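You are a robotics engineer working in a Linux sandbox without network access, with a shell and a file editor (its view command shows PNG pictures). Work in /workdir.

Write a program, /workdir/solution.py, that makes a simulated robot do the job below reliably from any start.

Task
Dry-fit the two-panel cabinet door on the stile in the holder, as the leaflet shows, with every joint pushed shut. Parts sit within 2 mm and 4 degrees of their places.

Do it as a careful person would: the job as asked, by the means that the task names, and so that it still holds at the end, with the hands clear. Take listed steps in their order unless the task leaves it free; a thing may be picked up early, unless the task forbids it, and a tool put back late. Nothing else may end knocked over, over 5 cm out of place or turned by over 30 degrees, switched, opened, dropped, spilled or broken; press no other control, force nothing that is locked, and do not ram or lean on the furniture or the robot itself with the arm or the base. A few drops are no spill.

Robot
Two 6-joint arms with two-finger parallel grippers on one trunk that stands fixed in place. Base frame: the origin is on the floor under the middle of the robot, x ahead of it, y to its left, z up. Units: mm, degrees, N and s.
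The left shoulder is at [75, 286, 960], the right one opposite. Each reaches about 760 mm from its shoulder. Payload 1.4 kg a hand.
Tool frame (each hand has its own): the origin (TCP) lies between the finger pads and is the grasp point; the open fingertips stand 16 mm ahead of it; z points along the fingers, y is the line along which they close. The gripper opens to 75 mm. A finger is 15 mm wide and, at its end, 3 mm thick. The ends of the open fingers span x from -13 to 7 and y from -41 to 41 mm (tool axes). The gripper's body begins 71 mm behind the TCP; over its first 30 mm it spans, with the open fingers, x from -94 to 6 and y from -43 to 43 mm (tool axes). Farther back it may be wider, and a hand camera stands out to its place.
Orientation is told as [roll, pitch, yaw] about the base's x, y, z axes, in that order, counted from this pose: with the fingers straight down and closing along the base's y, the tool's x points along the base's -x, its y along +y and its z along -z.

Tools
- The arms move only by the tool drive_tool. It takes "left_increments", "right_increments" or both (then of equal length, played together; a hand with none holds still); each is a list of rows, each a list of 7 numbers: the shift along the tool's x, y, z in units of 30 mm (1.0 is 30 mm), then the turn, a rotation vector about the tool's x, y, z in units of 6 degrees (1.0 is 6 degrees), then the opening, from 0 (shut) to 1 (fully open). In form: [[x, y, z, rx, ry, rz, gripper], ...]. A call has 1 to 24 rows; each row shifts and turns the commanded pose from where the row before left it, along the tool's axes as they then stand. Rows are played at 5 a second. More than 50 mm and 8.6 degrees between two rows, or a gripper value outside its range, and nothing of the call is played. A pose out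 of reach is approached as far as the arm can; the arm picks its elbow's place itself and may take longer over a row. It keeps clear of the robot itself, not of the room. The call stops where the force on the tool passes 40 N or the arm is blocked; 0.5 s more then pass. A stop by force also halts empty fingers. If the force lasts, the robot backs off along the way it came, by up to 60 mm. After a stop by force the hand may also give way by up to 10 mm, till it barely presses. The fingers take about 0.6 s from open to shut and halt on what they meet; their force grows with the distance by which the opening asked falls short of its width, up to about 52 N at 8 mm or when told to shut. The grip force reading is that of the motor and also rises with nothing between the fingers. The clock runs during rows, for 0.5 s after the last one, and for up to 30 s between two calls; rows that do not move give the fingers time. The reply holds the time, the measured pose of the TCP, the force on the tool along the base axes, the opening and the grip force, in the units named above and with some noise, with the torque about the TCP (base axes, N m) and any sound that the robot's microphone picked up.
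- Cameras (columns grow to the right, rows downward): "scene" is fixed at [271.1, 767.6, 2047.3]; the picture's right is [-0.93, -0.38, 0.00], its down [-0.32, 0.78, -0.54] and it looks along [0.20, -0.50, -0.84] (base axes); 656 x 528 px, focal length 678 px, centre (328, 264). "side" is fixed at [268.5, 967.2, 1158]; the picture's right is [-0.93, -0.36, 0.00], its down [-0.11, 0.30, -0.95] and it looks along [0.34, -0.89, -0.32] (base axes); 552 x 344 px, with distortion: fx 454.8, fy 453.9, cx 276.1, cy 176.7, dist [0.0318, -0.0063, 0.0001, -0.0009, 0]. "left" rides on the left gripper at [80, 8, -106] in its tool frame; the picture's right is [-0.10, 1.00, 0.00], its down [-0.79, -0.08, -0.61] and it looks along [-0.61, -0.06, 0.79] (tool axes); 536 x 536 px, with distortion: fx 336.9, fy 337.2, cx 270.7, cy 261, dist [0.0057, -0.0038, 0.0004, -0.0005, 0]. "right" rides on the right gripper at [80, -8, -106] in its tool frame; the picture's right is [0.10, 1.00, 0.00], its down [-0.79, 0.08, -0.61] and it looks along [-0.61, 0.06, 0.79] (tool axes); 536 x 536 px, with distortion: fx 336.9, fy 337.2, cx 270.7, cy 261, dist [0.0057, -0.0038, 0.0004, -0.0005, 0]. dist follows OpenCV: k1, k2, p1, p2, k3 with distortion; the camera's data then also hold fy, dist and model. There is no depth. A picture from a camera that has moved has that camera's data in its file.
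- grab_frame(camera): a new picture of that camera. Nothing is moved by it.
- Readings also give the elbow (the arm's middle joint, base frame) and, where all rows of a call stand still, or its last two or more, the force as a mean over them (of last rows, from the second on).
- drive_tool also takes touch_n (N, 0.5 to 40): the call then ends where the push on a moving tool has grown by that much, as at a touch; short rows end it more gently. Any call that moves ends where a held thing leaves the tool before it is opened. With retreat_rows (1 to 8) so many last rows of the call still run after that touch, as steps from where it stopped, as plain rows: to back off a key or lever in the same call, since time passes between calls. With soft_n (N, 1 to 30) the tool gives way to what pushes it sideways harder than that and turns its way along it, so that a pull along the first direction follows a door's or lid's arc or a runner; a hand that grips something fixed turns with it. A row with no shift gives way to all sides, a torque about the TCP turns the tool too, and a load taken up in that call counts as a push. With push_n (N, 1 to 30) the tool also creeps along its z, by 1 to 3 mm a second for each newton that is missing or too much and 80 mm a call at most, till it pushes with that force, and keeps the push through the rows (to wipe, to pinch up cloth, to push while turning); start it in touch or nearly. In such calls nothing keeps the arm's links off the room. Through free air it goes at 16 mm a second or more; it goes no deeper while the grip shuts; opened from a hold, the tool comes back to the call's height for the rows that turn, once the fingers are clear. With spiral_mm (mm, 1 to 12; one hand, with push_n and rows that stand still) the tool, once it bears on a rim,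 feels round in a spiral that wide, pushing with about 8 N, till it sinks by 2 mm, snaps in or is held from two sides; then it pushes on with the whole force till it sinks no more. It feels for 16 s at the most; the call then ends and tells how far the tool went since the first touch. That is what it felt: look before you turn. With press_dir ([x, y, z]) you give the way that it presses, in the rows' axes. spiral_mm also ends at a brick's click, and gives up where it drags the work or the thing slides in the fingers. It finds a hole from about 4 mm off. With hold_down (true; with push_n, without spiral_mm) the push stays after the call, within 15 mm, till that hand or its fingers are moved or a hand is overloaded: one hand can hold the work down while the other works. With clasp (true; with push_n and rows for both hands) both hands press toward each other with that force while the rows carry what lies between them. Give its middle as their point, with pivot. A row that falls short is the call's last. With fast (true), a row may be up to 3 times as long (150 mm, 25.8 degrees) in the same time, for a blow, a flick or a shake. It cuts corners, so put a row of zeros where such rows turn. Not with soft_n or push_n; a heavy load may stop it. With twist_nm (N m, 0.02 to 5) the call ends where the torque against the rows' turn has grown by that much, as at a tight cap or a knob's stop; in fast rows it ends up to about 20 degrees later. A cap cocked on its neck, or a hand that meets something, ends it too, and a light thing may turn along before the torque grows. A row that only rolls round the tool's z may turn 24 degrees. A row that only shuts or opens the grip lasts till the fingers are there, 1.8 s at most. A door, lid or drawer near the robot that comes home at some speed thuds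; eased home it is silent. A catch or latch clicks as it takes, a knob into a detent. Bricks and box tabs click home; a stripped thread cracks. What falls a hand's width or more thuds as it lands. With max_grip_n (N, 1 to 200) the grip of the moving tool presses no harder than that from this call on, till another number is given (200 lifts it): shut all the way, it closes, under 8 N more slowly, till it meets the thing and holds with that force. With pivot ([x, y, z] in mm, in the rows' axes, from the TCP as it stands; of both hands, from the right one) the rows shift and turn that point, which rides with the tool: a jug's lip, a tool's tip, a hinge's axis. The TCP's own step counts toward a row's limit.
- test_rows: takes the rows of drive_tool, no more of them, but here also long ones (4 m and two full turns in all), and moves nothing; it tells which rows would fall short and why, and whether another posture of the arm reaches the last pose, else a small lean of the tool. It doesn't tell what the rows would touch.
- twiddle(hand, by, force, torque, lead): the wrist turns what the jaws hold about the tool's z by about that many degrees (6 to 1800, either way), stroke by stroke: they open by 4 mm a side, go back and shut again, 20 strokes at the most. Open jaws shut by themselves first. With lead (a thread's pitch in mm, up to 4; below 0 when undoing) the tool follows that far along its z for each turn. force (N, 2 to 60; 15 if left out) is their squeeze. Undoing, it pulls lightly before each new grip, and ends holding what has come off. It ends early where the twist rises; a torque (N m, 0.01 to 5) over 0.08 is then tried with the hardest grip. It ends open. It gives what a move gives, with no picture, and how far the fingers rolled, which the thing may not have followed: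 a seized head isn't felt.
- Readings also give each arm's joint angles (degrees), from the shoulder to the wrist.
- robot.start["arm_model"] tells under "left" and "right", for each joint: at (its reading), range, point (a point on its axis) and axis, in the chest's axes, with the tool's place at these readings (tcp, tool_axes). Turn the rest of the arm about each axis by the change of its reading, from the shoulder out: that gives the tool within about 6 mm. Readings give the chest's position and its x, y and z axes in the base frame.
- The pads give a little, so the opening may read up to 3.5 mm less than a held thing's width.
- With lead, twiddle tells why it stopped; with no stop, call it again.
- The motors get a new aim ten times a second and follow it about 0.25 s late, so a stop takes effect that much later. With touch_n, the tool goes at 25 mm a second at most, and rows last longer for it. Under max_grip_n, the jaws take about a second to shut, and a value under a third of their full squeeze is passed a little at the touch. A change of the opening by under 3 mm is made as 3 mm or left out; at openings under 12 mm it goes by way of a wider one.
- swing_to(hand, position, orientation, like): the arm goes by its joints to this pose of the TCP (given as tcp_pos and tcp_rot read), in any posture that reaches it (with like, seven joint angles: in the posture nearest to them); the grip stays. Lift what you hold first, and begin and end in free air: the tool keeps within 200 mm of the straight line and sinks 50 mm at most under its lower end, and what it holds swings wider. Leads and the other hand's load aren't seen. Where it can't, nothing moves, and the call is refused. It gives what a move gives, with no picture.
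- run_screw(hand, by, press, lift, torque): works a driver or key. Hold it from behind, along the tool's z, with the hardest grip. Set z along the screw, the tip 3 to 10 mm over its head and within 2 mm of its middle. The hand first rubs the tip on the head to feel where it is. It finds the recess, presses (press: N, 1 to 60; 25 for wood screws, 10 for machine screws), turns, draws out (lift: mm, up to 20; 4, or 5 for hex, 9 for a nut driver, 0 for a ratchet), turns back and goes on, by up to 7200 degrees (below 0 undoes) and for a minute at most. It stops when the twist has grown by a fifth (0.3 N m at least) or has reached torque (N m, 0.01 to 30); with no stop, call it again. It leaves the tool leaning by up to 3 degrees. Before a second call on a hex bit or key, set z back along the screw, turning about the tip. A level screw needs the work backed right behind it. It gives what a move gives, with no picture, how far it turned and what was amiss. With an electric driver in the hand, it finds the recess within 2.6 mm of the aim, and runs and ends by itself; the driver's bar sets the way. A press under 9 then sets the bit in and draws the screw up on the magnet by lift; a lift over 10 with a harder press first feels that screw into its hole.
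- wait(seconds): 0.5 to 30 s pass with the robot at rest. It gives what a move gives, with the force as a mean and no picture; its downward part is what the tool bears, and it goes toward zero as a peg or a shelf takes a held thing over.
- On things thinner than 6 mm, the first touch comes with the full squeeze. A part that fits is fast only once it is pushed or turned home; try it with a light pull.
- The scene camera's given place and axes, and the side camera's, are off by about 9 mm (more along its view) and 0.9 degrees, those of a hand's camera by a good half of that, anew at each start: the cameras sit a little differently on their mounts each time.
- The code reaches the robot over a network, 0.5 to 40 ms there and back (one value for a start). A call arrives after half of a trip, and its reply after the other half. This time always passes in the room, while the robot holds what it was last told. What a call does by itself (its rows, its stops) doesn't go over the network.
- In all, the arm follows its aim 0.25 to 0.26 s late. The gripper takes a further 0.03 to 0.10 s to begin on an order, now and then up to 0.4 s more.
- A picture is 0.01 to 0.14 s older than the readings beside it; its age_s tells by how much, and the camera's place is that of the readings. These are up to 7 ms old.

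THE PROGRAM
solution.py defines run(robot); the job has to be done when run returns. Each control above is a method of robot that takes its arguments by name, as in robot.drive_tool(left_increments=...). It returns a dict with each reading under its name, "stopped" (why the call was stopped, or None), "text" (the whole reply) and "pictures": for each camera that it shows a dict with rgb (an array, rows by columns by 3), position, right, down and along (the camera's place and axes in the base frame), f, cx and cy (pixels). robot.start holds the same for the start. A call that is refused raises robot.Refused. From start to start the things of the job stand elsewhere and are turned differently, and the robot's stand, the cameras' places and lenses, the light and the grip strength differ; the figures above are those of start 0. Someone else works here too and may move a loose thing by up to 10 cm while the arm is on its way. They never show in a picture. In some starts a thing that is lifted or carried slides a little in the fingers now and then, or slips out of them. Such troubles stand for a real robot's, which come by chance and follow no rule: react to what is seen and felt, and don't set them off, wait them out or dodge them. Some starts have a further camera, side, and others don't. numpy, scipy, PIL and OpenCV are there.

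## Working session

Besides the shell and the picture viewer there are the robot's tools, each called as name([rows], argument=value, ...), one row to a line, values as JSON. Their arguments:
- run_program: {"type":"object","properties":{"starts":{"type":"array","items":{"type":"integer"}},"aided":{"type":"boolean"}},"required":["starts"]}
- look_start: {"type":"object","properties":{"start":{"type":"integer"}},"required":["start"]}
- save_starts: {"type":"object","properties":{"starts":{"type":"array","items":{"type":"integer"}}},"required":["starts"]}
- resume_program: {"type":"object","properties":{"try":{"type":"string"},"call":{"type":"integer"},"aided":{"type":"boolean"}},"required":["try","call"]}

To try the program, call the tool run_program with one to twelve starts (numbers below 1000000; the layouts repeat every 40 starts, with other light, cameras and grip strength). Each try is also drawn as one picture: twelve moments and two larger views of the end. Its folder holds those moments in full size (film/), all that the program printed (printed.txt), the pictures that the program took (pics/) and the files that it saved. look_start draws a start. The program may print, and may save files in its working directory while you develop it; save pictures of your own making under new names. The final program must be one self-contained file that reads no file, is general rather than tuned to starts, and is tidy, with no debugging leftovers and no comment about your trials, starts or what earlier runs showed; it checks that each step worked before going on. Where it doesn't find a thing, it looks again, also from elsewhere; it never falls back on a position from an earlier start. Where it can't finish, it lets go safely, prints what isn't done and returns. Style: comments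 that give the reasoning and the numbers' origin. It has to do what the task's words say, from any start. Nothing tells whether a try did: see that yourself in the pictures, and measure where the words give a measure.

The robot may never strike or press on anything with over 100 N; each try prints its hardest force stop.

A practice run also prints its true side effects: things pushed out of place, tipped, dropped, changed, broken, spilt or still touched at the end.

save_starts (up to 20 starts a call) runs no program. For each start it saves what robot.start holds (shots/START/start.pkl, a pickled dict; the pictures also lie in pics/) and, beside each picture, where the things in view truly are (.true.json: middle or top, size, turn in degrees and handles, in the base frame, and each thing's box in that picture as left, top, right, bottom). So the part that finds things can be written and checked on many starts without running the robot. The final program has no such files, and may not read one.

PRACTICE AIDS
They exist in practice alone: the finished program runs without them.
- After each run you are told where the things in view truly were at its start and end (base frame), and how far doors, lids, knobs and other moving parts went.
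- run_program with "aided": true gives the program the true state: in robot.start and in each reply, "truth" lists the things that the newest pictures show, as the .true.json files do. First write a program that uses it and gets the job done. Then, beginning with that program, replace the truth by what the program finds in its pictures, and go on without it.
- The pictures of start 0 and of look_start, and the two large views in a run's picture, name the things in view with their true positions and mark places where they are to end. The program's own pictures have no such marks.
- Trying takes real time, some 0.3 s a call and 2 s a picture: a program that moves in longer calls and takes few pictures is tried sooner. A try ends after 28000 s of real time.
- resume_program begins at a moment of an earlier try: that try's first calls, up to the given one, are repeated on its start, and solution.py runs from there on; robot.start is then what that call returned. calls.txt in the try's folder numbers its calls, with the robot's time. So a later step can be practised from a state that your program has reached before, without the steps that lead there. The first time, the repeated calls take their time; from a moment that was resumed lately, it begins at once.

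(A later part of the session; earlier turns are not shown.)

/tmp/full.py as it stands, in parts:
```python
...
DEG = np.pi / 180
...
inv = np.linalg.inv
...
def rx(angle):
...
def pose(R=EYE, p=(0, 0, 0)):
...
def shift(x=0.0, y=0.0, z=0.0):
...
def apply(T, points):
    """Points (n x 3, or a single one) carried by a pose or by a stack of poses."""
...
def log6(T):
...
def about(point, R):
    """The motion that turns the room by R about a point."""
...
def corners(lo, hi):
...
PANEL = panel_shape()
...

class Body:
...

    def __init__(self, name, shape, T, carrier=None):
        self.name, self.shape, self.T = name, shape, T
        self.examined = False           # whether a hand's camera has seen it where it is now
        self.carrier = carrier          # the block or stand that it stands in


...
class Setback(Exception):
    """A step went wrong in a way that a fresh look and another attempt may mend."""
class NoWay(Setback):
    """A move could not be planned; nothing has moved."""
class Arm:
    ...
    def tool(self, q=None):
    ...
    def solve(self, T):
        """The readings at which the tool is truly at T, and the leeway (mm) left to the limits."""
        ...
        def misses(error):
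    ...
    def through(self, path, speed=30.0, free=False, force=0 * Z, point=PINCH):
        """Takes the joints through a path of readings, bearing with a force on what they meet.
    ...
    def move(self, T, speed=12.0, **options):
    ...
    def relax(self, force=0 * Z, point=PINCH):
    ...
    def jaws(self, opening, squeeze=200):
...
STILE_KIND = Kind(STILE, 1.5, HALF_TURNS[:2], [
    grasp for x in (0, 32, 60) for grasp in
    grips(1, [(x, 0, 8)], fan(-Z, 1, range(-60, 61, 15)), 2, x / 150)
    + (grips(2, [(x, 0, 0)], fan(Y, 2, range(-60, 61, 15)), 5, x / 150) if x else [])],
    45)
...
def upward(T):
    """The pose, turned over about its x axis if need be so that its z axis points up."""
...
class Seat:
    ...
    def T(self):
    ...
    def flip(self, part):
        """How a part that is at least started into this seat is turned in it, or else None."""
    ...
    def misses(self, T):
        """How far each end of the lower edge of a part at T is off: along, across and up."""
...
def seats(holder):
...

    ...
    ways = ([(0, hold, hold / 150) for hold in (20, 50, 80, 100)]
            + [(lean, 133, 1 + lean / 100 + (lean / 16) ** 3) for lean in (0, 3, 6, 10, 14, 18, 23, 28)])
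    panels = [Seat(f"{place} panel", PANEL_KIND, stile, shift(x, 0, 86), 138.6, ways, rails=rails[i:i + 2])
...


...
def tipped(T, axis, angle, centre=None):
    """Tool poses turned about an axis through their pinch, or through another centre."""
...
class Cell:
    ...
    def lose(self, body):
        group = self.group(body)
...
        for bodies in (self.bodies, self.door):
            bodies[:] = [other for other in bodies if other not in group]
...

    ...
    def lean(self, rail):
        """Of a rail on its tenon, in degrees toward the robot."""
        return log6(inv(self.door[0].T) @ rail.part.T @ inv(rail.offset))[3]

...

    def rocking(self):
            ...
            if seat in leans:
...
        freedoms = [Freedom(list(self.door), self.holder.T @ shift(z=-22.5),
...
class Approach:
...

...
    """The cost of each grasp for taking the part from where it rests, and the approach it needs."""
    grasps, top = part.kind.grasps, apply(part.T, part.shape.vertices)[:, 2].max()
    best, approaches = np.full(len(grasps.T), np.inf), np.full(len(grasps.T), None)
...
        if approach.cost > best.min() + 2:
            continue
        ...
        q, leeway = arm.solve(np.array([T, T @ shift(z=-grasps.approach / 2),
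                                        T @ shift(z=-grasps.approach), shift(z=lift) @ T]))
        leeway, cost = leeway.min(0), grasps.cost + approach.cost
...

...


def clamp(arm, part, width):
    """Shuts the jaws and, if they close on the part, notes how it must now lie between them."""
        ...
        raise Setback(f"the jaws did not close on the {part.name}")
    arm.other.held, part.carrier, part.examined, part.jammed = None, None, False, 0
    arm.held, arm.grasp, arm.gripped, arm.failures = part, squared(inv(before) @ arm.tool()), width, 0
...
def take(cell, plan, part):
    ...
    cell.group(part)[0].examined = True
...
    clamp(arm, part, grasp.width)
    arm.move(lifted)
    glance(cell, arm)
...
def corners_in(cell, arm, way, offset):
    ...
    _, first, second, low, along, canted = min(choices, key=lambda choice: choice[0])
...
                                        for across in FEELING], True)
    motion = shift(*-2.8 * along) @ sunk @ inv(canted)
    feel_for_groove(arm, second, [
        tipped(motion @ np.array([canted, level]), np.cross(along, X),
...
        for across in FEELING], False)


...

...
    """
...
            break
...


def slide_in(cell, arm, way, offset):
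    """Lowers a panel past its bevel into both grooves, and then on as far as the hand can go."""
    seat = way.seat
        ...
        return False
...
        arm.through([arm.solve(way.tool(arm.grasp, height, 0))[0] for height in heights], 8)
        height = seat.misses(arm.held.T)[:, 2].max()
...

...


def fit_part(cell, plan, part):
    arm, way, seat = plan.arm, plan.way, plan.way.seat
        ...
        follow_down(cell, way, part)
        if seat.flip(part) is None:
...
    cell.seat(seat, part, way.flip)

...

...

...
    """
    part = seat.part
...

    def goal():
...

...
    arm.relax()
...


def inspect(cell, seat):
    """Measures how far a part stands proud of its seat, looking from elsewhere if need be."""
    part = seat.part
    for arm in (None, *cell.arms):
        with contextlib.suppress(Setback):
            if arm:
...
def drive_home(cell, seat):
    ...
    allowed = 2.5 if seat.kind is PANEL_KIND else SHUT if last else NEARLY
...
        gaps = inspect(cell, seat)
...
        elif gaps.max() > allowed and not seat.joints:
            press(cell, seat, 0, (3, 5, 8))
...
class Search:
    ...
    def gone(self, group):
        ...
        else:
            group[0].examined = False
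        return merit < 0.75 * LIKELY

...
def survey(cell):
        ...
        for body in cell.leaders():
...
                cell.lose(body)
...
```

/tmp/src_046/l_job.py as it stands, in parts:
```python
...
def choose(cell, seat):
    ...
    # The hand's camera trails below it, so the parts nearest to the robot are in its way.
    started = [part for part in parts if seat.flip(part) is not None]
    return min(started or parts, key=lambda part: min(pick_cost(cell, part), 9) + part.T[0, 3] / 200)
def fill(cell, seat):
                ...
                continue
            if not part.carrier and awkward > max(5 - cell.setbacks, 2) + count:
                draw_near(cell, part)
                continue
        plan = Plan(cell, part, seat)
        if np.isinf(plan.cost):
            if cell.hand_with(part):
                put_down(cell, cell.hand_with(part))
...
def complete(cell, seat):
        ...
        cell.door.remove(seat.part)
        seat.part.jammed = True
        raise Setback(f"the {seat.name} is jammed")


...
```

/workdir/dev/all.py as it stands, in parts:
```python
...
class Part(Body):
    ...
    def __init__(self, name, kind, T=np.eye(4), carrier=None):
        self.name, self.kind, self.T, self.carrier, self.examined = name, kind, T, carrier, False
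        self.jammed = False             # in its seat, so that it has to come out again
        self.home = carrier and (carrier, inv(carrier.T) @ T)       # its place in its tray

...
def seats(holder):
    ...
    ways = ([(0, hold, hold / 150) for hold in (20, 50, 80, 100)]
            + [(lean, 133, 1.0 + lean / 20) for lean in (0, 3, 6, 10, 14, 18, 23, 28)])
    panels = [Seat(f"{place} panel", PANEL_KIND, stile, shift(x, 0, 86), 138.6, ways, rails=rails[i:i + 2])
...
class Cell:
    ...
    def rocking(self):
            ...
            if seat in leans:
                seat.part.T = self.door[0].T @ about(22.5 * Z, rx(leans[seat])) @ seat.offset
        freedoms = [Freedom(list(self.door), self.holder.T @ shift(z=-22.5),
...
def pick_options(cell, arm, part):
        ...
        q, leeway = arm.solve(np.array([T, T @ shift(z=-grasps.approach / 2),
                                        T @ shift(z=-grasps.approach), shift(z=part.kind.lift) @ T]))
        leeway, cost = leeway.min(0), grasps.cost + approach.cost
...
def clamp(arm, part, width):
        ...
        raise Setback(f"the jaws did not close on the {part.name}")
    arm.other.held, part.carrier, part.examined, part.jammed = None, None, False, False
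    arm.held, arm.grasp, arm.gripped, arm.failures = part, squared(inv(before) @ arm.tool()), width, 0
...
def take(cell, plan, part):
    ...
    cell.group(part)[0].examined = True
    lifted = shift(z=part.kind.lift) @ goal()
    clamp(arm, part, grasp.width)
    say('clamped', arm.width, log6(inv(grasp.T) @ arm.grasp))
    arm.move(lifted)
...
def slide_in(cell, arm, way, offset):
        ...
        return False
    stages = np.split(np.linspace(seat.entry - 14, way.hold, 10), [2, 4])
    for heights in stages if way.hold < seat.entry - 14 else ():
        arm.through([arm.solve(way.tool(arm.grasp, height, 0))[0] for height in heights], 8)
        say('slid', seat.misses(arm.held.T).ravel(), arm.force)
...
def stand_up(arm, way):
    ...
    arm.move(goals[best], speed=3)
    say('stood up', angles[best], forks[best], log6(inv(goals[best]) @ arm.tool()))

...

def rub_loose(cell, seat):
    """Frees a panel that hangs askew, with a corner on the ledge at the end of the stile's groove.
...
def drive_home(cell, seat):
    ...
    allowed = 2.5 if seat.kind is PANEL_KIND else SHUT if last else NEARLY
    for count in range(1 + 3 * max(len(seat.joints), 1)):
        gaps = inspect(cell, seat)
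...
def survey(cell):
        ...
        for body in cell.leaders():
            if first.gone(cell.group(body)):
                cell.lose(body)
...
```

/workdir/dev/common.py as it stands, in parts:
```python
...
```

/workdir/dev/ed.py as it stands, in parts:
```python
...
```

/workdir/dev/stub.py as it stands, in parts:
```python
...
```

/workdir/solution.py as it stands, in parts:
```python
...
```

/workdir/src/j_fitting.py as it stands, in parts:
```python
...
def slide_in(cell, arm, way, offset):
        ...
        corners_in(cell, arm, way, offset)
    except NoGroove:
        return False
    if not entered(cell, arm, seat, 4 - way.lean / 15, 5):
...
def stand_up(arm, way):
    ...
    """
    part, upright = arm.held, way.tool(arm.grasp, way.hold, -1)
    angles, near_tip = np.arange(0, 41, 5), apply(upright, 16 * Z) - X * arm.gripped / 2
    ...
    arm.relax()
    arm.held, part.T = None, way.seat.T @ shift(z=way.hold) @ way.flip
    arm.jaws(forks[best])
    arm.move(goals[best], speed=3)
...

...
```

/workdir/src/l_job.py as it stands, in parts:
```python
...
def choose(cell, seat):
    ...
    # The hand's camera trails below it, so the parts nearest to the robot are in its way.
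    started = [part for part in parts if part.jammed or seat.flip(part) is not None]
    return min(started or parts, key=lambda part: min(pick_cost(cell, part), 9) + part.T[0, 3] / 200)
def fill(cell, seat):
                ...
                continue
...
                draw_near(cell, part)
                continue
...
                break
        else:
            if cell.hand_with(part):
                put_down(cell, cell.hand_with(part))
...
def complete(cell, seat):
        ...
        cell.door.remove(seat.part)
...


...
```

```bash
cd /workdir; PYTHONPATH=dev python3 - <<'E'
from ed import *
# 1 lean cost
sub('f',"[(lean, 133, 1.0 + lean / 20) for lean in (0, 3, 6, 10, 14, 18, 23, 28)]","[(lean, 133, 1 + lean / 100 + (lean / 16) ** 3) for lean in (0, 3, 6, 10, 14, 18, 23, 28)]")
sub('f',"        self.jammed = False             # in its seat, so that it has to come out again\n","")
sub('b',"        self.carrier = carrier          # the block or stand that it stands in\n","        self.carrier = carrier          # the block or stand that it stands in\n")
sub('b',"class Body:\n","class Body:\n    jammed = 0.0                        # if it sticks in a seat, how far it has to be lifted out\n\n")
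# 2 corners
cut('j',"    # Each corner comes down a little inward","def slide_in",'''    # Each corner comes down a little inward, clear of the floor of its groove, and along the
    # panel's lean, so that its face clears the groove's near wall.
    slope = min(way.lean / 24, 0.9) * np.array([0.5, 1.5])
    sunk = feel_for_groove(arm, first, [shift(*1.8 * along) @ shift(across + slope, 0, [4, -DAB]) @ canted
                                        for across in FEELING], True)
    motion = shift(*-2.8 * along) @ sunk @ inv(canted)
    feel_for_groove(arm, second, [
        tipped(motion @ np.array([canted, level]), np.cross(along, X),
               (across + slope - slope[1])[:, None] / 121 / DEG, apply(motion, low))
        for across in FEELING], False)


def sink_in(cell, arm, way):
    """Sets a panel deeper into its grooves' mouth, so that it cannot jump out when it is let go.

    It binds the sooner, the more it leans against the rails. So these are drawn along toward the
    robot, and it is righted as far as the arm reaches.
    """
    seat, drawn = way.seat, min(way.lean, 4.5)
    for lean in np.linspace(drawn, way.lean, 10):
        depth = min(4.5 + 0.9 / np.tan(max(lean - drawn, 1) * DEG), 14)     # bevel, and 0.9 mm of play
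        goal = shift(-130 * drawn * DEG, 0, 14 - depth) @ way.tool(arm.grasp, seat.entry - 14, lean)
        if arm.solve(goal)[1] > 5:
            break
    arm.move(goal, speed=2, force=-0.7 * Z)
    for rail in seat.rails:
        cell.set_lean(rail, drawn)
    inside = entered(cell, arm, seat, 4 - way.lean / 15, 7)
    way.hold = seat.misses(arm.held.T)[:, 2].max()
    say('sunk in', lean, depth, way.hold, log6(inv(goal) @ arm.tool()))
    return inside


''')
sub('j',"""    stages = np.split(np.linspace(seat.entry - 14, way.hold, 10), [2, 4])
    for heights in stages if way.hold < seat.entry - 14 else ():
""","""    if way.hold > seat.entry - 14:
        return sink_in(cell, arm, way)
    for heights in np.split(np.linspace(seat.entry - 14, way.hold, 10), [2, 4]):
""")
sub('j',"    say('stood up', angles[best], forks[best], log6(inv(goals[best]) @ arm.tool()))","    say('stood up', angles[best], forks[best], log6(inv(goals[best]) @ arm.tool()), arm.solve(goals[best])[1])")
sub('g',"""        return log6(inv(self.door[0].T) @ rail.part.T @ inv(rail.offset))[3]
""","""        \"\"\"Of a rail on its tenon, in degrees toward the robot.\"\"\"
        return log6(inv(self.door[0].T) @ rail.part.T @ inv(rail.offset))[3]

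    def set_lean(self, rail, lean):
        rail.part.T = self.door[0].T @ about(22.5 * Z, rx(lean)) @ rail.offset
""")
sub('g',"seat.part.T = self.door[0].T @ about(22.5 * Z, rx(leans[seat])) @ seat.offset","self.set_lean(seat, leans[seat])")
# 4 joggle
cut('j',"def rub_loose","def inspect",'''def joggle(cell, seat):
    """Frees a panel, or the stile over it, where a corner has caught on the end of a stile's groove.

    Pressing would only wedge it. It is pinched lightly, lifted, and let down swinging along the door.
    """
    part = seat.part
    options = [(*pick_options(cell, arm, part, 8), arm) for arm in cell.arms]
    costs, approaches, arm = min(options, key=lambda option: option[0].min())
    if np.isinf(costs.min()):
        raise NoWay(f"no hand can pinch the {seat.name}")
    grasp, approach = part.kind.grasps[costs.argmin()], approaches[costs.argmin()]
    say('joggle', arm.name, '%.1f' % costs.min(), log6(grasp.T), vars(approach))

    def goal():
        return approach.pose(arm, part, grasp)

    arm.jaws(approach.opening(grasp.width))
    cell.attend(arm, [goal() @ shift(z=-grasp.approach), goal()],
                apply(upward(part.T), corners((-50, -20, 2), (50, 20, 20)) + part.shape.half * Z), True)
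    close_in(cell, arm, goal, grasp.approach, lambda mm: [in_seat(seat, part, 2), *cell.rocking()])
    heights = np.arange(12, -1, -1)
    path = shift(0, 2.5 * np.cos(np.pi * heights), heights) @ seat.T @ inv(part.T) @ arm.tool()
    arm.jaws(0, PINCHING)
    say('pinched', arm.width)
    arm.move(path[0], speed=3, force=part.kind.weight * Z)
    say('raised', log6(inv(path[0]) @ arm.tool()), true(cell, part.name))
    arm.through(list(arm.solve(path[1:])[0]), 3, force=part.kind.weight * Z / 2)
    say('let down', log6(inv(path[-1]) @ arm.tool()), true(cell, part.name))
    part.T = seat.T @ shift(z=3 * seat.T[2, 2])
    arm.relax()
    arm.jaws(approach.opening(grasp.width))
    arm.move(arm.tool() @ shift(z=-grasp.approach))


''')
cut('j',"    for count in range(1 + 3 * max(len(seat.joints), 1)):","        elif gaps.max() > allowed and not seat.joints:",'''    for count in range(12 if last else 6):
        gaps = inspect(cell, seat)
        # The end of a groove is a ledge 8.6 mm high; all other joints here are loose fits.
        if len(seat.rails) > 1 and 4 < gaps.max() < 15 and count % 4 < 3:
            joggle(cell, seat)
''')
# 5 jammed
cut('h',"def pick_options","        if approach.cost > best.min() + 2:",'''def pick_options(cell, arm, part, lift=None):
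    """The cost of each grasp for taking the part from where it rests, and the approach it needs."""
    grasps, top = part.kind.grasps, apply(part.T, part.shape.vertices)[:, 2].max()
    best, approaches = np.full(len(grasps.T), np.inf), np.full(len(grasps.T), None)
    others = LEANING if part.jammed or part in cell.door else (LEANING + SKEWED) * (part.kind is STILE_KIND)
    lift = lift or max(part.kind.lift, part.jammed)
    for approach in IN_LINE + others:
''')
sub('h',"shift(z=part.kind.lift) @ T]))","shift(z=lift) @ T]))")
sub('i',"""    lifted = shift(z=part.kind.lift) @ goal()
    clamp(arm, part, grasp.width)
""","""    lift = shift(z=max(part.kind.lift, part.jammed))
    lifted = lift @ goal()
    if part.jammed and part.shape is PANEL:     # gripped hard, it would bind and lift the rails
        arm.jaws(0, PINCHING)
        arm.move(lifted, speed=5)
        part.T = lift @ part.T
    clamp(arm, part, grasp.width)
""")
sub('i',"part.jammed = None, None, False, False","part.jammed = None, None, False, 0")
sub('i',"def clamp(arm, part, width):","PINCHING = 10                           # a grip (N) that lifts a part but lets it follow its guides\n\n\ndef clamp(arm, part, width):")
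sub('k',"            if first.gone(cell.group(body)):","            if not (body.jammed and body.examined) and first.gone(cell.group(body)):")
sub('g',"        group[0].examined = False\n        for bodies","        group[0].examined, group[0].jammed = False, 0\n        for bodies")
sub('j',"""        if seat.flip(part) is None:
            raise Setback(f"the {part.name} has not gone into its seat")
""","""        if seat.flip(part) is None:
            give_up_on(seat, part)
""")
sub('j',"def fit_part(cell, plan, part):",'''def give_up_on(seat, part):
    """A part that sticks, or is perched on its seat, has to come out again."""
    part.jammed = max(seat.entry + 12 - seat.misses(part.T)[:, 2].min(), 12)
    raise Setback(f"the {seat.name} has not gone into its seat")


def fit_part(cell, plan, part):''')
sub('l',"""        seat.part.jammed = True
        raise Setback(f"the {seat.name} is jammed")
""","        give_up_on(seat, seat.part)\n")
sub('l',"if seat.flip(part) is not None]","if part.jammed or seat.flip(part) is not None]")
sub('l',"            if not part.carrier and awkward >","            if not (part.carrier or part.jammed) and awkward >")
# 6
sub('l',"""        plan = Plan(cell, part, seat)
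        if np.isinf(plan.cost):
""","""        for _ in range(3):              # the places for a hand-over are drawn at random
            if np.isfinite((plan := Plan(cell, part, seat)).cost):
                break
        else:
""")
E
python3 dev/build.py /tmp/full.py; sed -n 1,40p dev/core.py; grep -n "def fill" -A34 src/l_job.py | tail -20
```

```text
undefined set()
unused set()
  unused in plan_drag {'cost'}
3168 lines; long: 27
import glob,sys,pickle,json,time,os
_src=''.join(open(f).read() for f in sorted(glob.glob('/workdir/src/[a-z]_*.py')))
exec(compile(_src,'/workdir/dev/all.py','exec')); open('/workdir/dev/all.py','w').write(_src)
from common import load,truth
np.set_printoptions(precision=1,suppress=True,linewidth=170)
def draw(v,bodies,scene=None,k=1,im=None,col=(0,255,0)):
    if im is None: im=cv2.resize(v.rgb[:,:,::-1],None,fx=k,fy=k,interpolation=cv2.INTER_CUBIC)
    for b in bodies:
        e=Edges(v,b,bodies if scene is None else scene)
        for u in e.uv: cv2.circle(im,(int((u[0]+.5)*k),int((u[1]+.5)*k)),1 if k>1 else 0,col,-1)
    return im
def mosaic(ims,n,path='/workdir/dev/m.png'):
    h=max(i.shape[0] for i in ims); w=max(i.shape[1] for i in ims)
    ims=[np.pad(i,((0,h-i.shape[0]),(0,w-i.shape[1]),(0,0))) for i in ims]
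    while len(ims)%n: ims.append(np.zeros_like(ims[0]))
    cv2.imwrite(path,np.vstack([np.hstack(ims[i:i+n]) for i in range(0,len(ims),n)]))
def truth_bodies(tr):
    B=[]
    for t in tr:
        sh={'door stile':STILE,'narrow rail':NARROW_RAIL,'wide rail':WIDE_RAIL,'door panel':PANEL,'tenon block':BLOCK,'panel stand':STAND,'beech tenon':TENON}.get(t['name'])
        if sh is None: continue
        c=list(t['centre'])
        if sh is STILE and t['tilt']==0: c[2]+=.5
        B.append(Body(t['name'],sh,pose(rz(t['yaw'])@rx(90 if t['tilt']==90 else 0),c)))
    return B
48-                continue
49-            if not (part.carrier or part.jammed) and awkward > max(5 - cell.setbacks, 2) + count:
50-                draw_near(cell, part)
51-                continue
52-        for _ in range(3):              # the places for a hand-over are drawn at random
53-            if np.isfinite((plan := Plan(cell, part, seat)).cost):
54-                break
55-        else:
56-            if cell.hand_with(part):
57-                put_down(cell, cell.hand_with(part))
58-            raise Setback(f"no grasp gets the {part.name} into its seat")
59-        say('plan %.1f' % plan.cost, plan.arm.name, log6(plan.grasp.T), plan.approach and vars(plan.approach), plan.way and (-plan.way.lean * plan.way.toward[0], plan.way.hold))
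60-        if not cell.hand_with(part):
61-            take(cell, plan, part)
62-        elif plan.way:
63-            return fit_part(cell, plan, part)
64-        else:
65-            hand_over(cell, plan, part)
66-    raise Setback(f"the {part.name} keeps changing hands")
67-
```

```bash
cd /workdir; PYTHONPATH=dev python3 - <<'E'
from ed import *
sub('j',"""    inside = entered(cell, arm, seat, 4 - way.lean / 15, 7)
    way.hold = seat.misses(arm.held.T)[:, 2].max()
    say('sunk in', lean, depth, way.hold, log6(inv(goal) @ arm.tool()))
    return inside
""","""    if inside := entered(cell, arm, seat, 4 - way.lean / 15, 7):
        way.hold = seat.misses(arm.held.T)[:, 2].max()
    say('sunk in', lean, depth, way.hold, log6(inv(goal) @ arm.tool()))
    return inside
""")
sub('j',"part, upright = arm.held, way.tool(arm.grasp, way.hold, -1)","part, upright = arm.held, shift(z=way.hold) @ way.tool(arm.grasp, 0, -1)")
sub('j',"None, way.seat.T @ shift(z=way.hold) @ way.flip","None, shift(z=way.hold) @ way.seat.upright @ way.flip")
E
cat > dev/t42.py <<'E'
from sim import *
import core
core.say=print; core.true=lambda *a:''; core.log_lag=lambda *a:0
def play(self,aims,**k):
    self.aim=np.array(aims)[-1]; self.q=self.aim-self.lags(self.aim,0*self.aim)@self.causes; self.carry()
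    self.width=max(self.opening,5)
Arm.play=play
Cell.locate=lambda *a,**k:[]
Arm.anchor=lambda s:0
for f in ['046_start85/setback0930','046_start96/setback0703','046_start82/setback0891']:
    import glob
    run=f.split('/')[0]
    for g in sorted(glob.glob(f'/workdir/runs/{run}/s*.pkl'),key=lambda p:p[-8:])[-9:]:
        if 'scene' in g or 'side' in g: continue
        cell=undump(g,Fake(0))
        for s in cell.seats:
            if len(s.rails)>1 and s.part in cell.door and s.gaps(s.part.T).max()>4:
                print(g,s.name,s.gaps(s.part.T)); t=time.time()
                try: joggle(cell,s)
                except Setback as e: print('SB',e)
                print('%.1fs'%(time.time()-t))
# far holders: joggle options, and insertion
for hx,hy in [(597,90),(647,-60),(647,40),(647,90)]:
    cell=Cell(Fake(0)); cell.missing=[]
    for a in cell.arms: a.q=a.aim=a.parked; a.sightings=[1]
    cell.holder=Body('holder',HOLDER,pose(rz(-90),(hx,hy,774.5))); cell.bodies=[cell.holder]; cell.door=[]; cell.seats=seats(cell.holder)
    for s in cell.seats:
        part=Part('rail' if 'rail' in s.name else 'x',s.kind,s.T)
        if s.kind is PANEL_KIND:
            o=min([(*seat_options(cell,arm,part,s,PANEL_KIND.grasps),arm) for arm in cell.arms],key=lambda o:o[0].min()); i=o[0].argmin(); arm=o[2]; way=o[1][i]
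            print(hx,hy,s.name,arm.name,o[0][i],way.lean,way.hold)
            arm.held,arm.grasp,arm.gripped=part,PANEL_KIND.grasps.T[i],6; cell.bodies.append(part)
            arm.q=arm.aim=arm.solve(way.tool(arm.grasp,s.entry+4,way.tilt))[0]; arm.carry()
            print(slide_in(cell,arm,way,0*Z)); release(arm,way); cell.bodies.remove(part)
            arm.q=arm.aim=arm.parked
            for r in s.rails: cell.set_lean(r,0)
            part.T=s.T
        s.part=part; cell.bodies.append(part); cell.door.append(part)
        if len(s.rails)>1:
            part.T=shift(z=7)@s.T
            for arm in cell.arms:
                c,a=pick_options(cell,arm,part,8); c2,a2=pick_options(cell,arm,part,145)
                print('   ',hx,hy,s.name,arm.name,'%.1f'%c.min(),a[c.argmin()] and a[c.argmin()].lean,'%.1f'%c2.min(),a2[c2.argmin()] and a2[c2.argmin()].lean)
            part.T=s.T
E
cd dev; python3 t42.py 2>&1 | cut -c1-170 | grep -v "^above\|^dab\|^cant\|^raised\|^let down\|^pinched"
```

```text
/workdir/runs/046_start82/state1091.pkl upper stile [1.8 4.8 7.7]
joggle right 0.0 [  7.    0.  -20.1   0.  -30.    0. ] {'lean': 0, 'slant': 0, 'spare': 20, 'cost': 0.0}
0.4s
/workdir/runs/046_start82/setback1116.pkl upper stile [1.7 5.1 8.5]
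joggle right 0.2 [   3.6    0.   -21.5   23.5   -0.  -178.5] {'lean': 10, 'slant': 0, 'spare': 25.0, 'cost': 0.16000000000000003}
0.3s
/workdir/runs/046_start82/state1123.pkl upper stile [1.7 5.1 8.5]
joggle right 0.2 [   3.6    0.   -21.5   23.5   -0.  -178.5] {'lean': 10, 'slant': 0, 'spare': 25.0, 'cost': 0.16000000000000003}
0.3s
/workdir/runs/046_start82/setback1147.pkl upper stile [1.3 5.1 8.8]
joggle right 0.2 [   3.6    0.   -21.5   23.5   -0.  -178.5] {'lean': 10, 'slant': 0, 'spare': 25.0, 'cost': 0.16000000000000003}
0.3s
/workdir/runs/046_start82/state1154.pkl upper stile [1.3 5.1 8.8]
joggle right 0.2 [   3.6    0.   -21.5   23.5   -0.  -178.5] {'lean': 10, 'slant': 0, 'spare': 25.0, 'cost': 0.16000000000000003}
0.3s
/workdir/runs/046_start82/setback1179.pkl upper stile [1.2 5.3 9.5]
joggle right 0.2 [  7.    0.  -20.1   0.  -30.    0. ] {'lean': 10, 'slant': 0, 'spare': 25.0, 'cost': 0.16000000000000003}
0.3s
/workdir/runs/046_start82/state1186.pkl upper stile [1.2 5.3 9.5]
joggle right 0.2 [  7.    0.  -20.1   0.  -30.    0. ] {'lean': 10, 'slant': 0, 'spare': 25.0, 'cost': 0.16000000000000003}
0.4s
/workdir/runs/046_start82/setback1214.pkl upper stile [ 0.9  5.6 10.2]
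joggle right 0.3 [  7.    0.  -20.1   0.  -30.    0. ] {'lean': 10, 'slant': 0, 'spare': 25.0, 'cost': 0.16000000000000003}
0.3s
597 90 left panel right 1.4426591010246452 6 133
FAR 0 right [-9.3 -1.8  0.8  0.1 -0.6 -1. ] [ 0.1  0.7  0.   0.6 -0.3 -0.1] [ 0.8  0.1 -0.3]
FAR 0 right [-9.3 -0.8  3.5  0.1 -0.8 -1.2] [-0.1  0.7  0.1  0.4 -0.6  0.2] [ 0.8  0.1 -0.3]
FAR 0 right [-9.3 -0.7  3.5  0.1 -0.8 -1.2] [-0.1  0.7  0.1  0.5 -0.5  0.2] [ 0.8  0.1 -0.3]
False
stood up 0 11.0 [-5.   1.2  2.  -0.2 -0.2 -0.5] 11.843026360545991
    597 90 left panel left 0.6 20 1.8 30
    597 90 left panel right 2.3 30 inf None
597 90 right panel right 1.6138832993906704 0 50
entered [ -1.1   0.1 132.1  -1.1   0.9 131.7] [ 0.8  0.1 -0.3] [0. 0.]
slid [ -1.1   0.7 123.5  -1.1   1.3 122.7] [ 0.8  0.1 -0.3]
slid [ -1.    0.2 101.9  -1.    0.9 101.2] [ 0.8  0.1 -0.3]
slid [-0.9 -0.1 50.2 -0.9  0.5 49.7] [ 0.8  0.1 -0.3]
True
    597 90 right panel left 0.7 20 2.3 30
    597 90 right panel right 0.3 10 0.8 0
    597 90 upper stile left 1.0 20 2.9 40
    597 90 upper stile right 1.2 20 3.2 40
647 -60 right panel left 3.4295645018869907 18 133
FAR 0 left [-9.3  2.4  3.4 -0.3 -0.7  1.3] [-0.1  0.7  0.1  0.5 -0.6  0.3] [-0.2 -0.1 -0.6]
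FAR 0 left [-9.4  2.4  3.3 -0.3 -0.7  1.4] [-0.1  0.7  0.1  0.5 -0.6  0.3] [-0.2 -0.1 -0.6]
False
stood up 15 15.971935859784825 [ 3.7 -0.1  1.1 -0.   0.2 -0.1] 10.315502655573823
    647 -60 right panel left 3.4 40 inf None
    647 -60 right panel right 1.4 30 3.0 40
647 -60 left panel left 3.316010394389713 14 133
False
stood up 15 22.183592942245323 [ 2.4  0.1  1.6 -0.   0.1 -0.2] 22.390011414256605
    647 -60 left panel left 1.1 20 2.9 40
    647 -60 left panel right 1.8 30 inf None
    647 -60 upper stile left 2.1 30 inf None
    647 -60 upper stile right 2.0 30 inf None
647 40 left panel right 2.912415462997071 14 133
FAR 0 right [-9.2 -1.6  3.4  0.2 -0.7 -1.3] [-0.1  0.7  0.   0.4 -0.6  0.2] [ 0.8  0.1 -0.3]
FAR 0 right [-9.7 -1.6  3.4  0.2 -0.8 -1.5] [-0.1  0.7  0.1  0.6 -0.6  0.2] [ 0.8  0.1 -0.3]
Traceback (most recent call last):
  File "/workdir/dev/t42.py", line 34, in <module>
    print(slide_in(cell,arm,way,0*Z)); release(arm,way); cell.bodies.remove(part)
          ~~~~~~~~^^^^^^^^^^^^^^^^^^
  File "/workdir/dev/all.py", line 2312, in slide_in
    corners_in(cell, arm, way, offset)
    ~~~~~~~~~~^^^^^^^^^^^^^^^^^^^^^^^^
  File "/workdir/dev/all.py", line 2281, in corners_in
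    feel_for_groove(arm, second, [
    ~~~~~~~~~~~~~~~^^^^^^^^^^^^^^^
  File "/workdir/dev/all.py", line 2249, in feel_for_groove
    arm.settle(above, 0.9, 3, [corner], free)
    ~~~~~~~~~~^^^^^^^^^^^^^^^^^^^^^^^^^^^^^^^
  File "/workdir/dev/all.py", line 938, in settle
    self.move(T, 12 if free else 3, free=free)
    ~~~~~~~~~^^^^^^^^^^^^^^^^^^^^^^^^^^^^^^^^^
  File "/workdir/dev/all.py", line 934, in move
    self.through(self.straight(T), speed, **options)
                 ~~~~~~~~~~~~~^^^
  File "/workdir/dev/all.py", line 930, in straight
    raise NoWay(f"the {self.name} arm does not reach")
core.NoWay: the right arm does not reach
```

```bash
cd /workdir; PYTHONPATH=dev python3 - <<'E'
from ed import *
sub('i',"PINCHING = 10  ","PINCHING = 6   ")
sub('j',"    except NoGroove:\n","    except (NoGroove, NoWay):\n")
E
cd dev; python3 - <<'E'
s=open('t42.py').read()
s=s.replace("self.q=self.aim-self.lags(self.aim,0*self.aim)@self.causes;","self.q=self.aim;").replace("Arm.play=play","Arm.play=play; Arm.aim_for=lambda s,q,t=0:q; Arm.lead=lambda s,q,f,p=0:0*q")
s=s.replace("for f in ['046_start85/setback0930','046_start96/setback0703','046_start82/setback0891']:","for f in []:")
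s=s.replace("            part.T=shift(z=7)@s.T\n            for arm in cell.arms:","            part.T=shift(z=7)@s.T\n            for arm in []:")
open('t42.py','w').write(s)
E
python3 t42.py 2>&1 | cut -c1-170 | grep -v "^above\|^dab\|^cant\|^raised\|^let down\|^pinched"; cd ..; ls runs/046_start96/*.pkl | tail -12;  ./trc 96 | grep -v "still\|groove\|] look\|] above" | awk -F'[][]' '$2>=640 && $2<=705' | cut -c1-170
```

```text
597 90 left panel right 1.4426591010246452 6 133
entered [  1.    0.4 131.4   1.    0.4 131.4] [ 0.8  0.1 -0.3] [0. 0.]
entered [  0.   -1.1 125.3   0.   -1.1 125.3] [ 0.8  0.1 -0.3] [4.5 4.5]
sunk in 4.5 14 125.27856091952411 [-0.  0.  0.  0. -0. -0.]
True
stood up 0 11.0 [ 0. -0. -0. -0.  0. -0.] 12.211755316032281
597 90 right panel right 1.6138832993906704 0 50
entered [  1.    0.  131.1   1.   -0.  131.1] [ 0.8  0.1 -0.3] [0. 0.]
slid [ -0.   -0.  116.3  -0.   -0.  116.3] [ 0.8  0.1 -0.3]
slid [-0.   0.  99.7 -0.   0.  99.7] [ 0.8  0.1 -0.3]
slid [-0.  0. 50. -0.  0. 50.] [ 0.8  0.1 -0.3]
True
647 -60 right panel left 3.4295645018869907 18 133
entered [ -1.   1. 132.  -1.   1. 132.] [-0.2 -0.1 -0.6] [0. 0.]
entered [ -0.   -1.1 125.5  -0.   -1.1 125.5] [-0.2 -0.1 -0.6] [4.5 4.5]
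sunk in 9.0 14 125.51393820670712 [ 0. -0. -0.  0. -0.  0.]
True
stood up 15 15.971935859784825 [ 0.  0.  0.  0.  0. -0.] 11.659818163807813
647 -60 left panel left 3.316010394389713 14 133
entered [ -1.    0.8 131.8  -1.    0.8 131.8] [-0.2 -0.1 -0.6] [0. 0.]
entered [  0.   -1.1 125.5   0.   -1.1 125.5] [-0.2 -0.1 -0.6] [4.5 4.5]
sunk in 8.722222222222221 14 125.49943592243888 [ 0.  0.  0.  0. -0. -0.]
True
stood up 15 22.183592942245323 [-0. -0. -0. -0. -0.  0.] 24.70177193143377
647 40 left panel right 2.912415462997071 14 133
entered [  1.    0.8 131.8   1.    0.8 131.8] [ 0.8  0.1 -0.3] [0. 0.]
entered [ -0.   -1.1 125.4  -0.   -1.1 125.4] [ 0.8  0.1 -0.3] [4.5 4.5]
sunk in 6.611111111111111 14 125.3890734292657 [-0.  0.  0. -0.  0.  0.]
True
stood up 15 15.971935859784825 [ 0.  0.  0. -0.  0.  0.] 18.511047242201982
647 40 right panel left 2.689090619254135 10 133
entered [ -1.    0.6 131.6  -1.    0.6 131.6] [-0.2 -0.1 -0.6] [0. 0.]
entered [ -0.   -1.1 125.3   0.   -1.1 125.3] [-0.2 -0.1 -0.6] [4.5 4.5]
sunk in 4.5 14 125.27856091952412 [-0. -0. -0.  0. -0.  0.]
True
stood up 10 18.54936633541818 [ 0. -0. -0.  0. -0.  0.] 10.707554369798288
647 90 left panel right 4.9411874074095525 23 133
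entered [  1.    1.1 132.3   1.    1.1 132.3] [ 0.8  0.1 -0.3] [0. 0.]
entered [ -0.   -0.8 130.3  -0.   -0.8 130.3] [ 0.8  0.1 -0.3] [4.5 4.5]
sunk in 14.777777777777777 9.463321929413793 130.33651572846566 [ 0. -0.  0.  0.  0. -0.]
True
stood up 25 18.890211957033888 [ 0. -0.  0. -0. -0. -0.] 11.932833067776528
647 90 right panel right 2.806337285368838 6 133
entered [ -1.    0.4 131.4  -1.    0.4 131.4] [ 0.8  0.1 -0.3] [0. 0.]
entered [ -0.   -1.1 125.4   0.   -1.1 125.4] [ 0.8  0.1 -0.3] [4.5 4.5]
sunk in 6.0 14 125.3570917644475 [ 0. -0. -0. -0.  0.  0.]
True
stood up 5 14.812020869447434 [ 0.  0. -0. -0.  0.  0.] 11.774203213140368
runs/046_start96/state0326.pkl
runs/046_start96/state0385.pkl
runs/046_start96/state0440.pkl
runs/046_start96/state0540.pkl
runs/046_start96/state0711.pkl
runs/046_start96/state0813.pkl
runs/046_start96/state0906.pkl
runs/046_start96/state1015.pkl
runs/046_start96/state1118.pkl
runs/046_start96/state1211.pkl
runs/046_start96/state1305.pkl
runs/046_start96/state1396.pkl
[650] rub right [-0. -2.9 2.2 0.3 -0.1 0.2] [-4.6 -2.7 2.1] [([503.0, -93.0, 862.0], -90.0, 5), ([504.0, 70.0, 866.0], -90.0, 6)]
[651] rub right [14.1 -2.2 3.4 0.4 0.9 0.3] [-4.2 2.9 -1.5] [([504.0, -94.0, 862.0], -90.0, 6), ([505.0, 70.0, 866.0], -90.0, 7)]
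[652] rub right [11.3 -2.4 1. 0.3 0.7 -0.1] [-1.2 -1.9 0.8] [([503.0, -94.0, 862.0], -90.0, 5), ([504.0, 70.0, 866.0], -90.0, 6)]
[655] seated left panel [-0.1 -1.2 9.6 -0.2 0.3 3.5] [-0.5 0.3]
[666] rub right [0.3 -4.4 3.4 0.5 0.1 0.5] [-4.3 -2.2 1.5] [([503.0, -93.0, 862.0], -90.0, 5), ([505.0, 71.0, 866.0], -90.0, 6)]
[667] rub right [15.7 -1.7 3.9 0.3 1.4 0.5] [-2.9 2.5 -1.] [([504.0, -93.0, 862.0], -90.0, 6), ([505.0, 70.0, 866.0], -90.0, 7)]
[668] rub right [11.6 -2. 1.2 0.4 0.7 -0.1] [-1.6 -2. 0.9] [([502.0, -93.0, 862.0], -90.0, 4), ([504.0, 71.0, 866.0], -90.0, 6)]
[671] seated left panel [-0.3 -0.8 9.7 -0.4 -0. 4.1] [-0.5 0.2]
[682] rub right [1.9 -1.4 3.2 0.1 0.3 0.2] [-4.2 -2.1 1.4] [([503.0, -92.0, 861.0], -90.0, 5), ([505.0, 71.0, 867.0], -91.0, 6)]
[683] rub right [17.8 -0.1 3.8 0.2 1.4 0.1] [-1.9 2.9 -0.7] [([503.0, -93.0, 862.0], -90.0, 5), ([505.0, 70.0, 867.0], -91.0, 6)]
[684] rub right [12.7 -0.8 0.8 0.1 0.8 -0.1] [-0.3 -0.8 -0.1] [([502.0, -93.0, 862.0], -90.0, 4), ([504.0, 71.0, 867.0], -91.0, 5)]
[687] seated left panel [-0.1 -0.8 9.7 -0.2 -0. 4.9] [-0.5 0.1]
[698] rub right [1.5 -2.6 3.5 0.4 0.1 0.4] [-4.9 -2.3 1.6] [([503.0, -92.0, 861.0], -90.0, 5), ([505.0, 71.0, 867.0], -91.0, 6)]
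[699] rub right [17.9 -0.3 3.7 0.2 1.9 0.3] [-2.5 2.1 -1.3] [([504.0, -92.0, 861.0], -90.0, 6), ([506.0, 71.0, 867.0], -91.0, 6)]
[700] rub right [12.6 -0.3 0.3 0. 0.6 -0.3] [-0.7 -1.2 0.1] [([501.0, -92.0, 861.0], -90.0, 4), ([503.0, 71.0, 867.0], -91.0, 5)]
[703] seated left panel [-0.6 -1.2 9.4 -0.6 -0.1 5.1] [-0.8 -0.]
[703] true 9.444475038971134 [([498.0, 71.0, 867.0], -91.0, 2)]
[703] PRINT setback: the left panel is jammed
[703] SETBACK the left panel is jammed
```

```bash
cd /workdir; PYTHONPATH=dev python3 - <<'E'
from ed import *
sub('j',"shift(-130 * drawn * DEG","shift(-120 * drawn * DEG")
E
cp dev/stub.py solution.py
```

```text
(no output)
```

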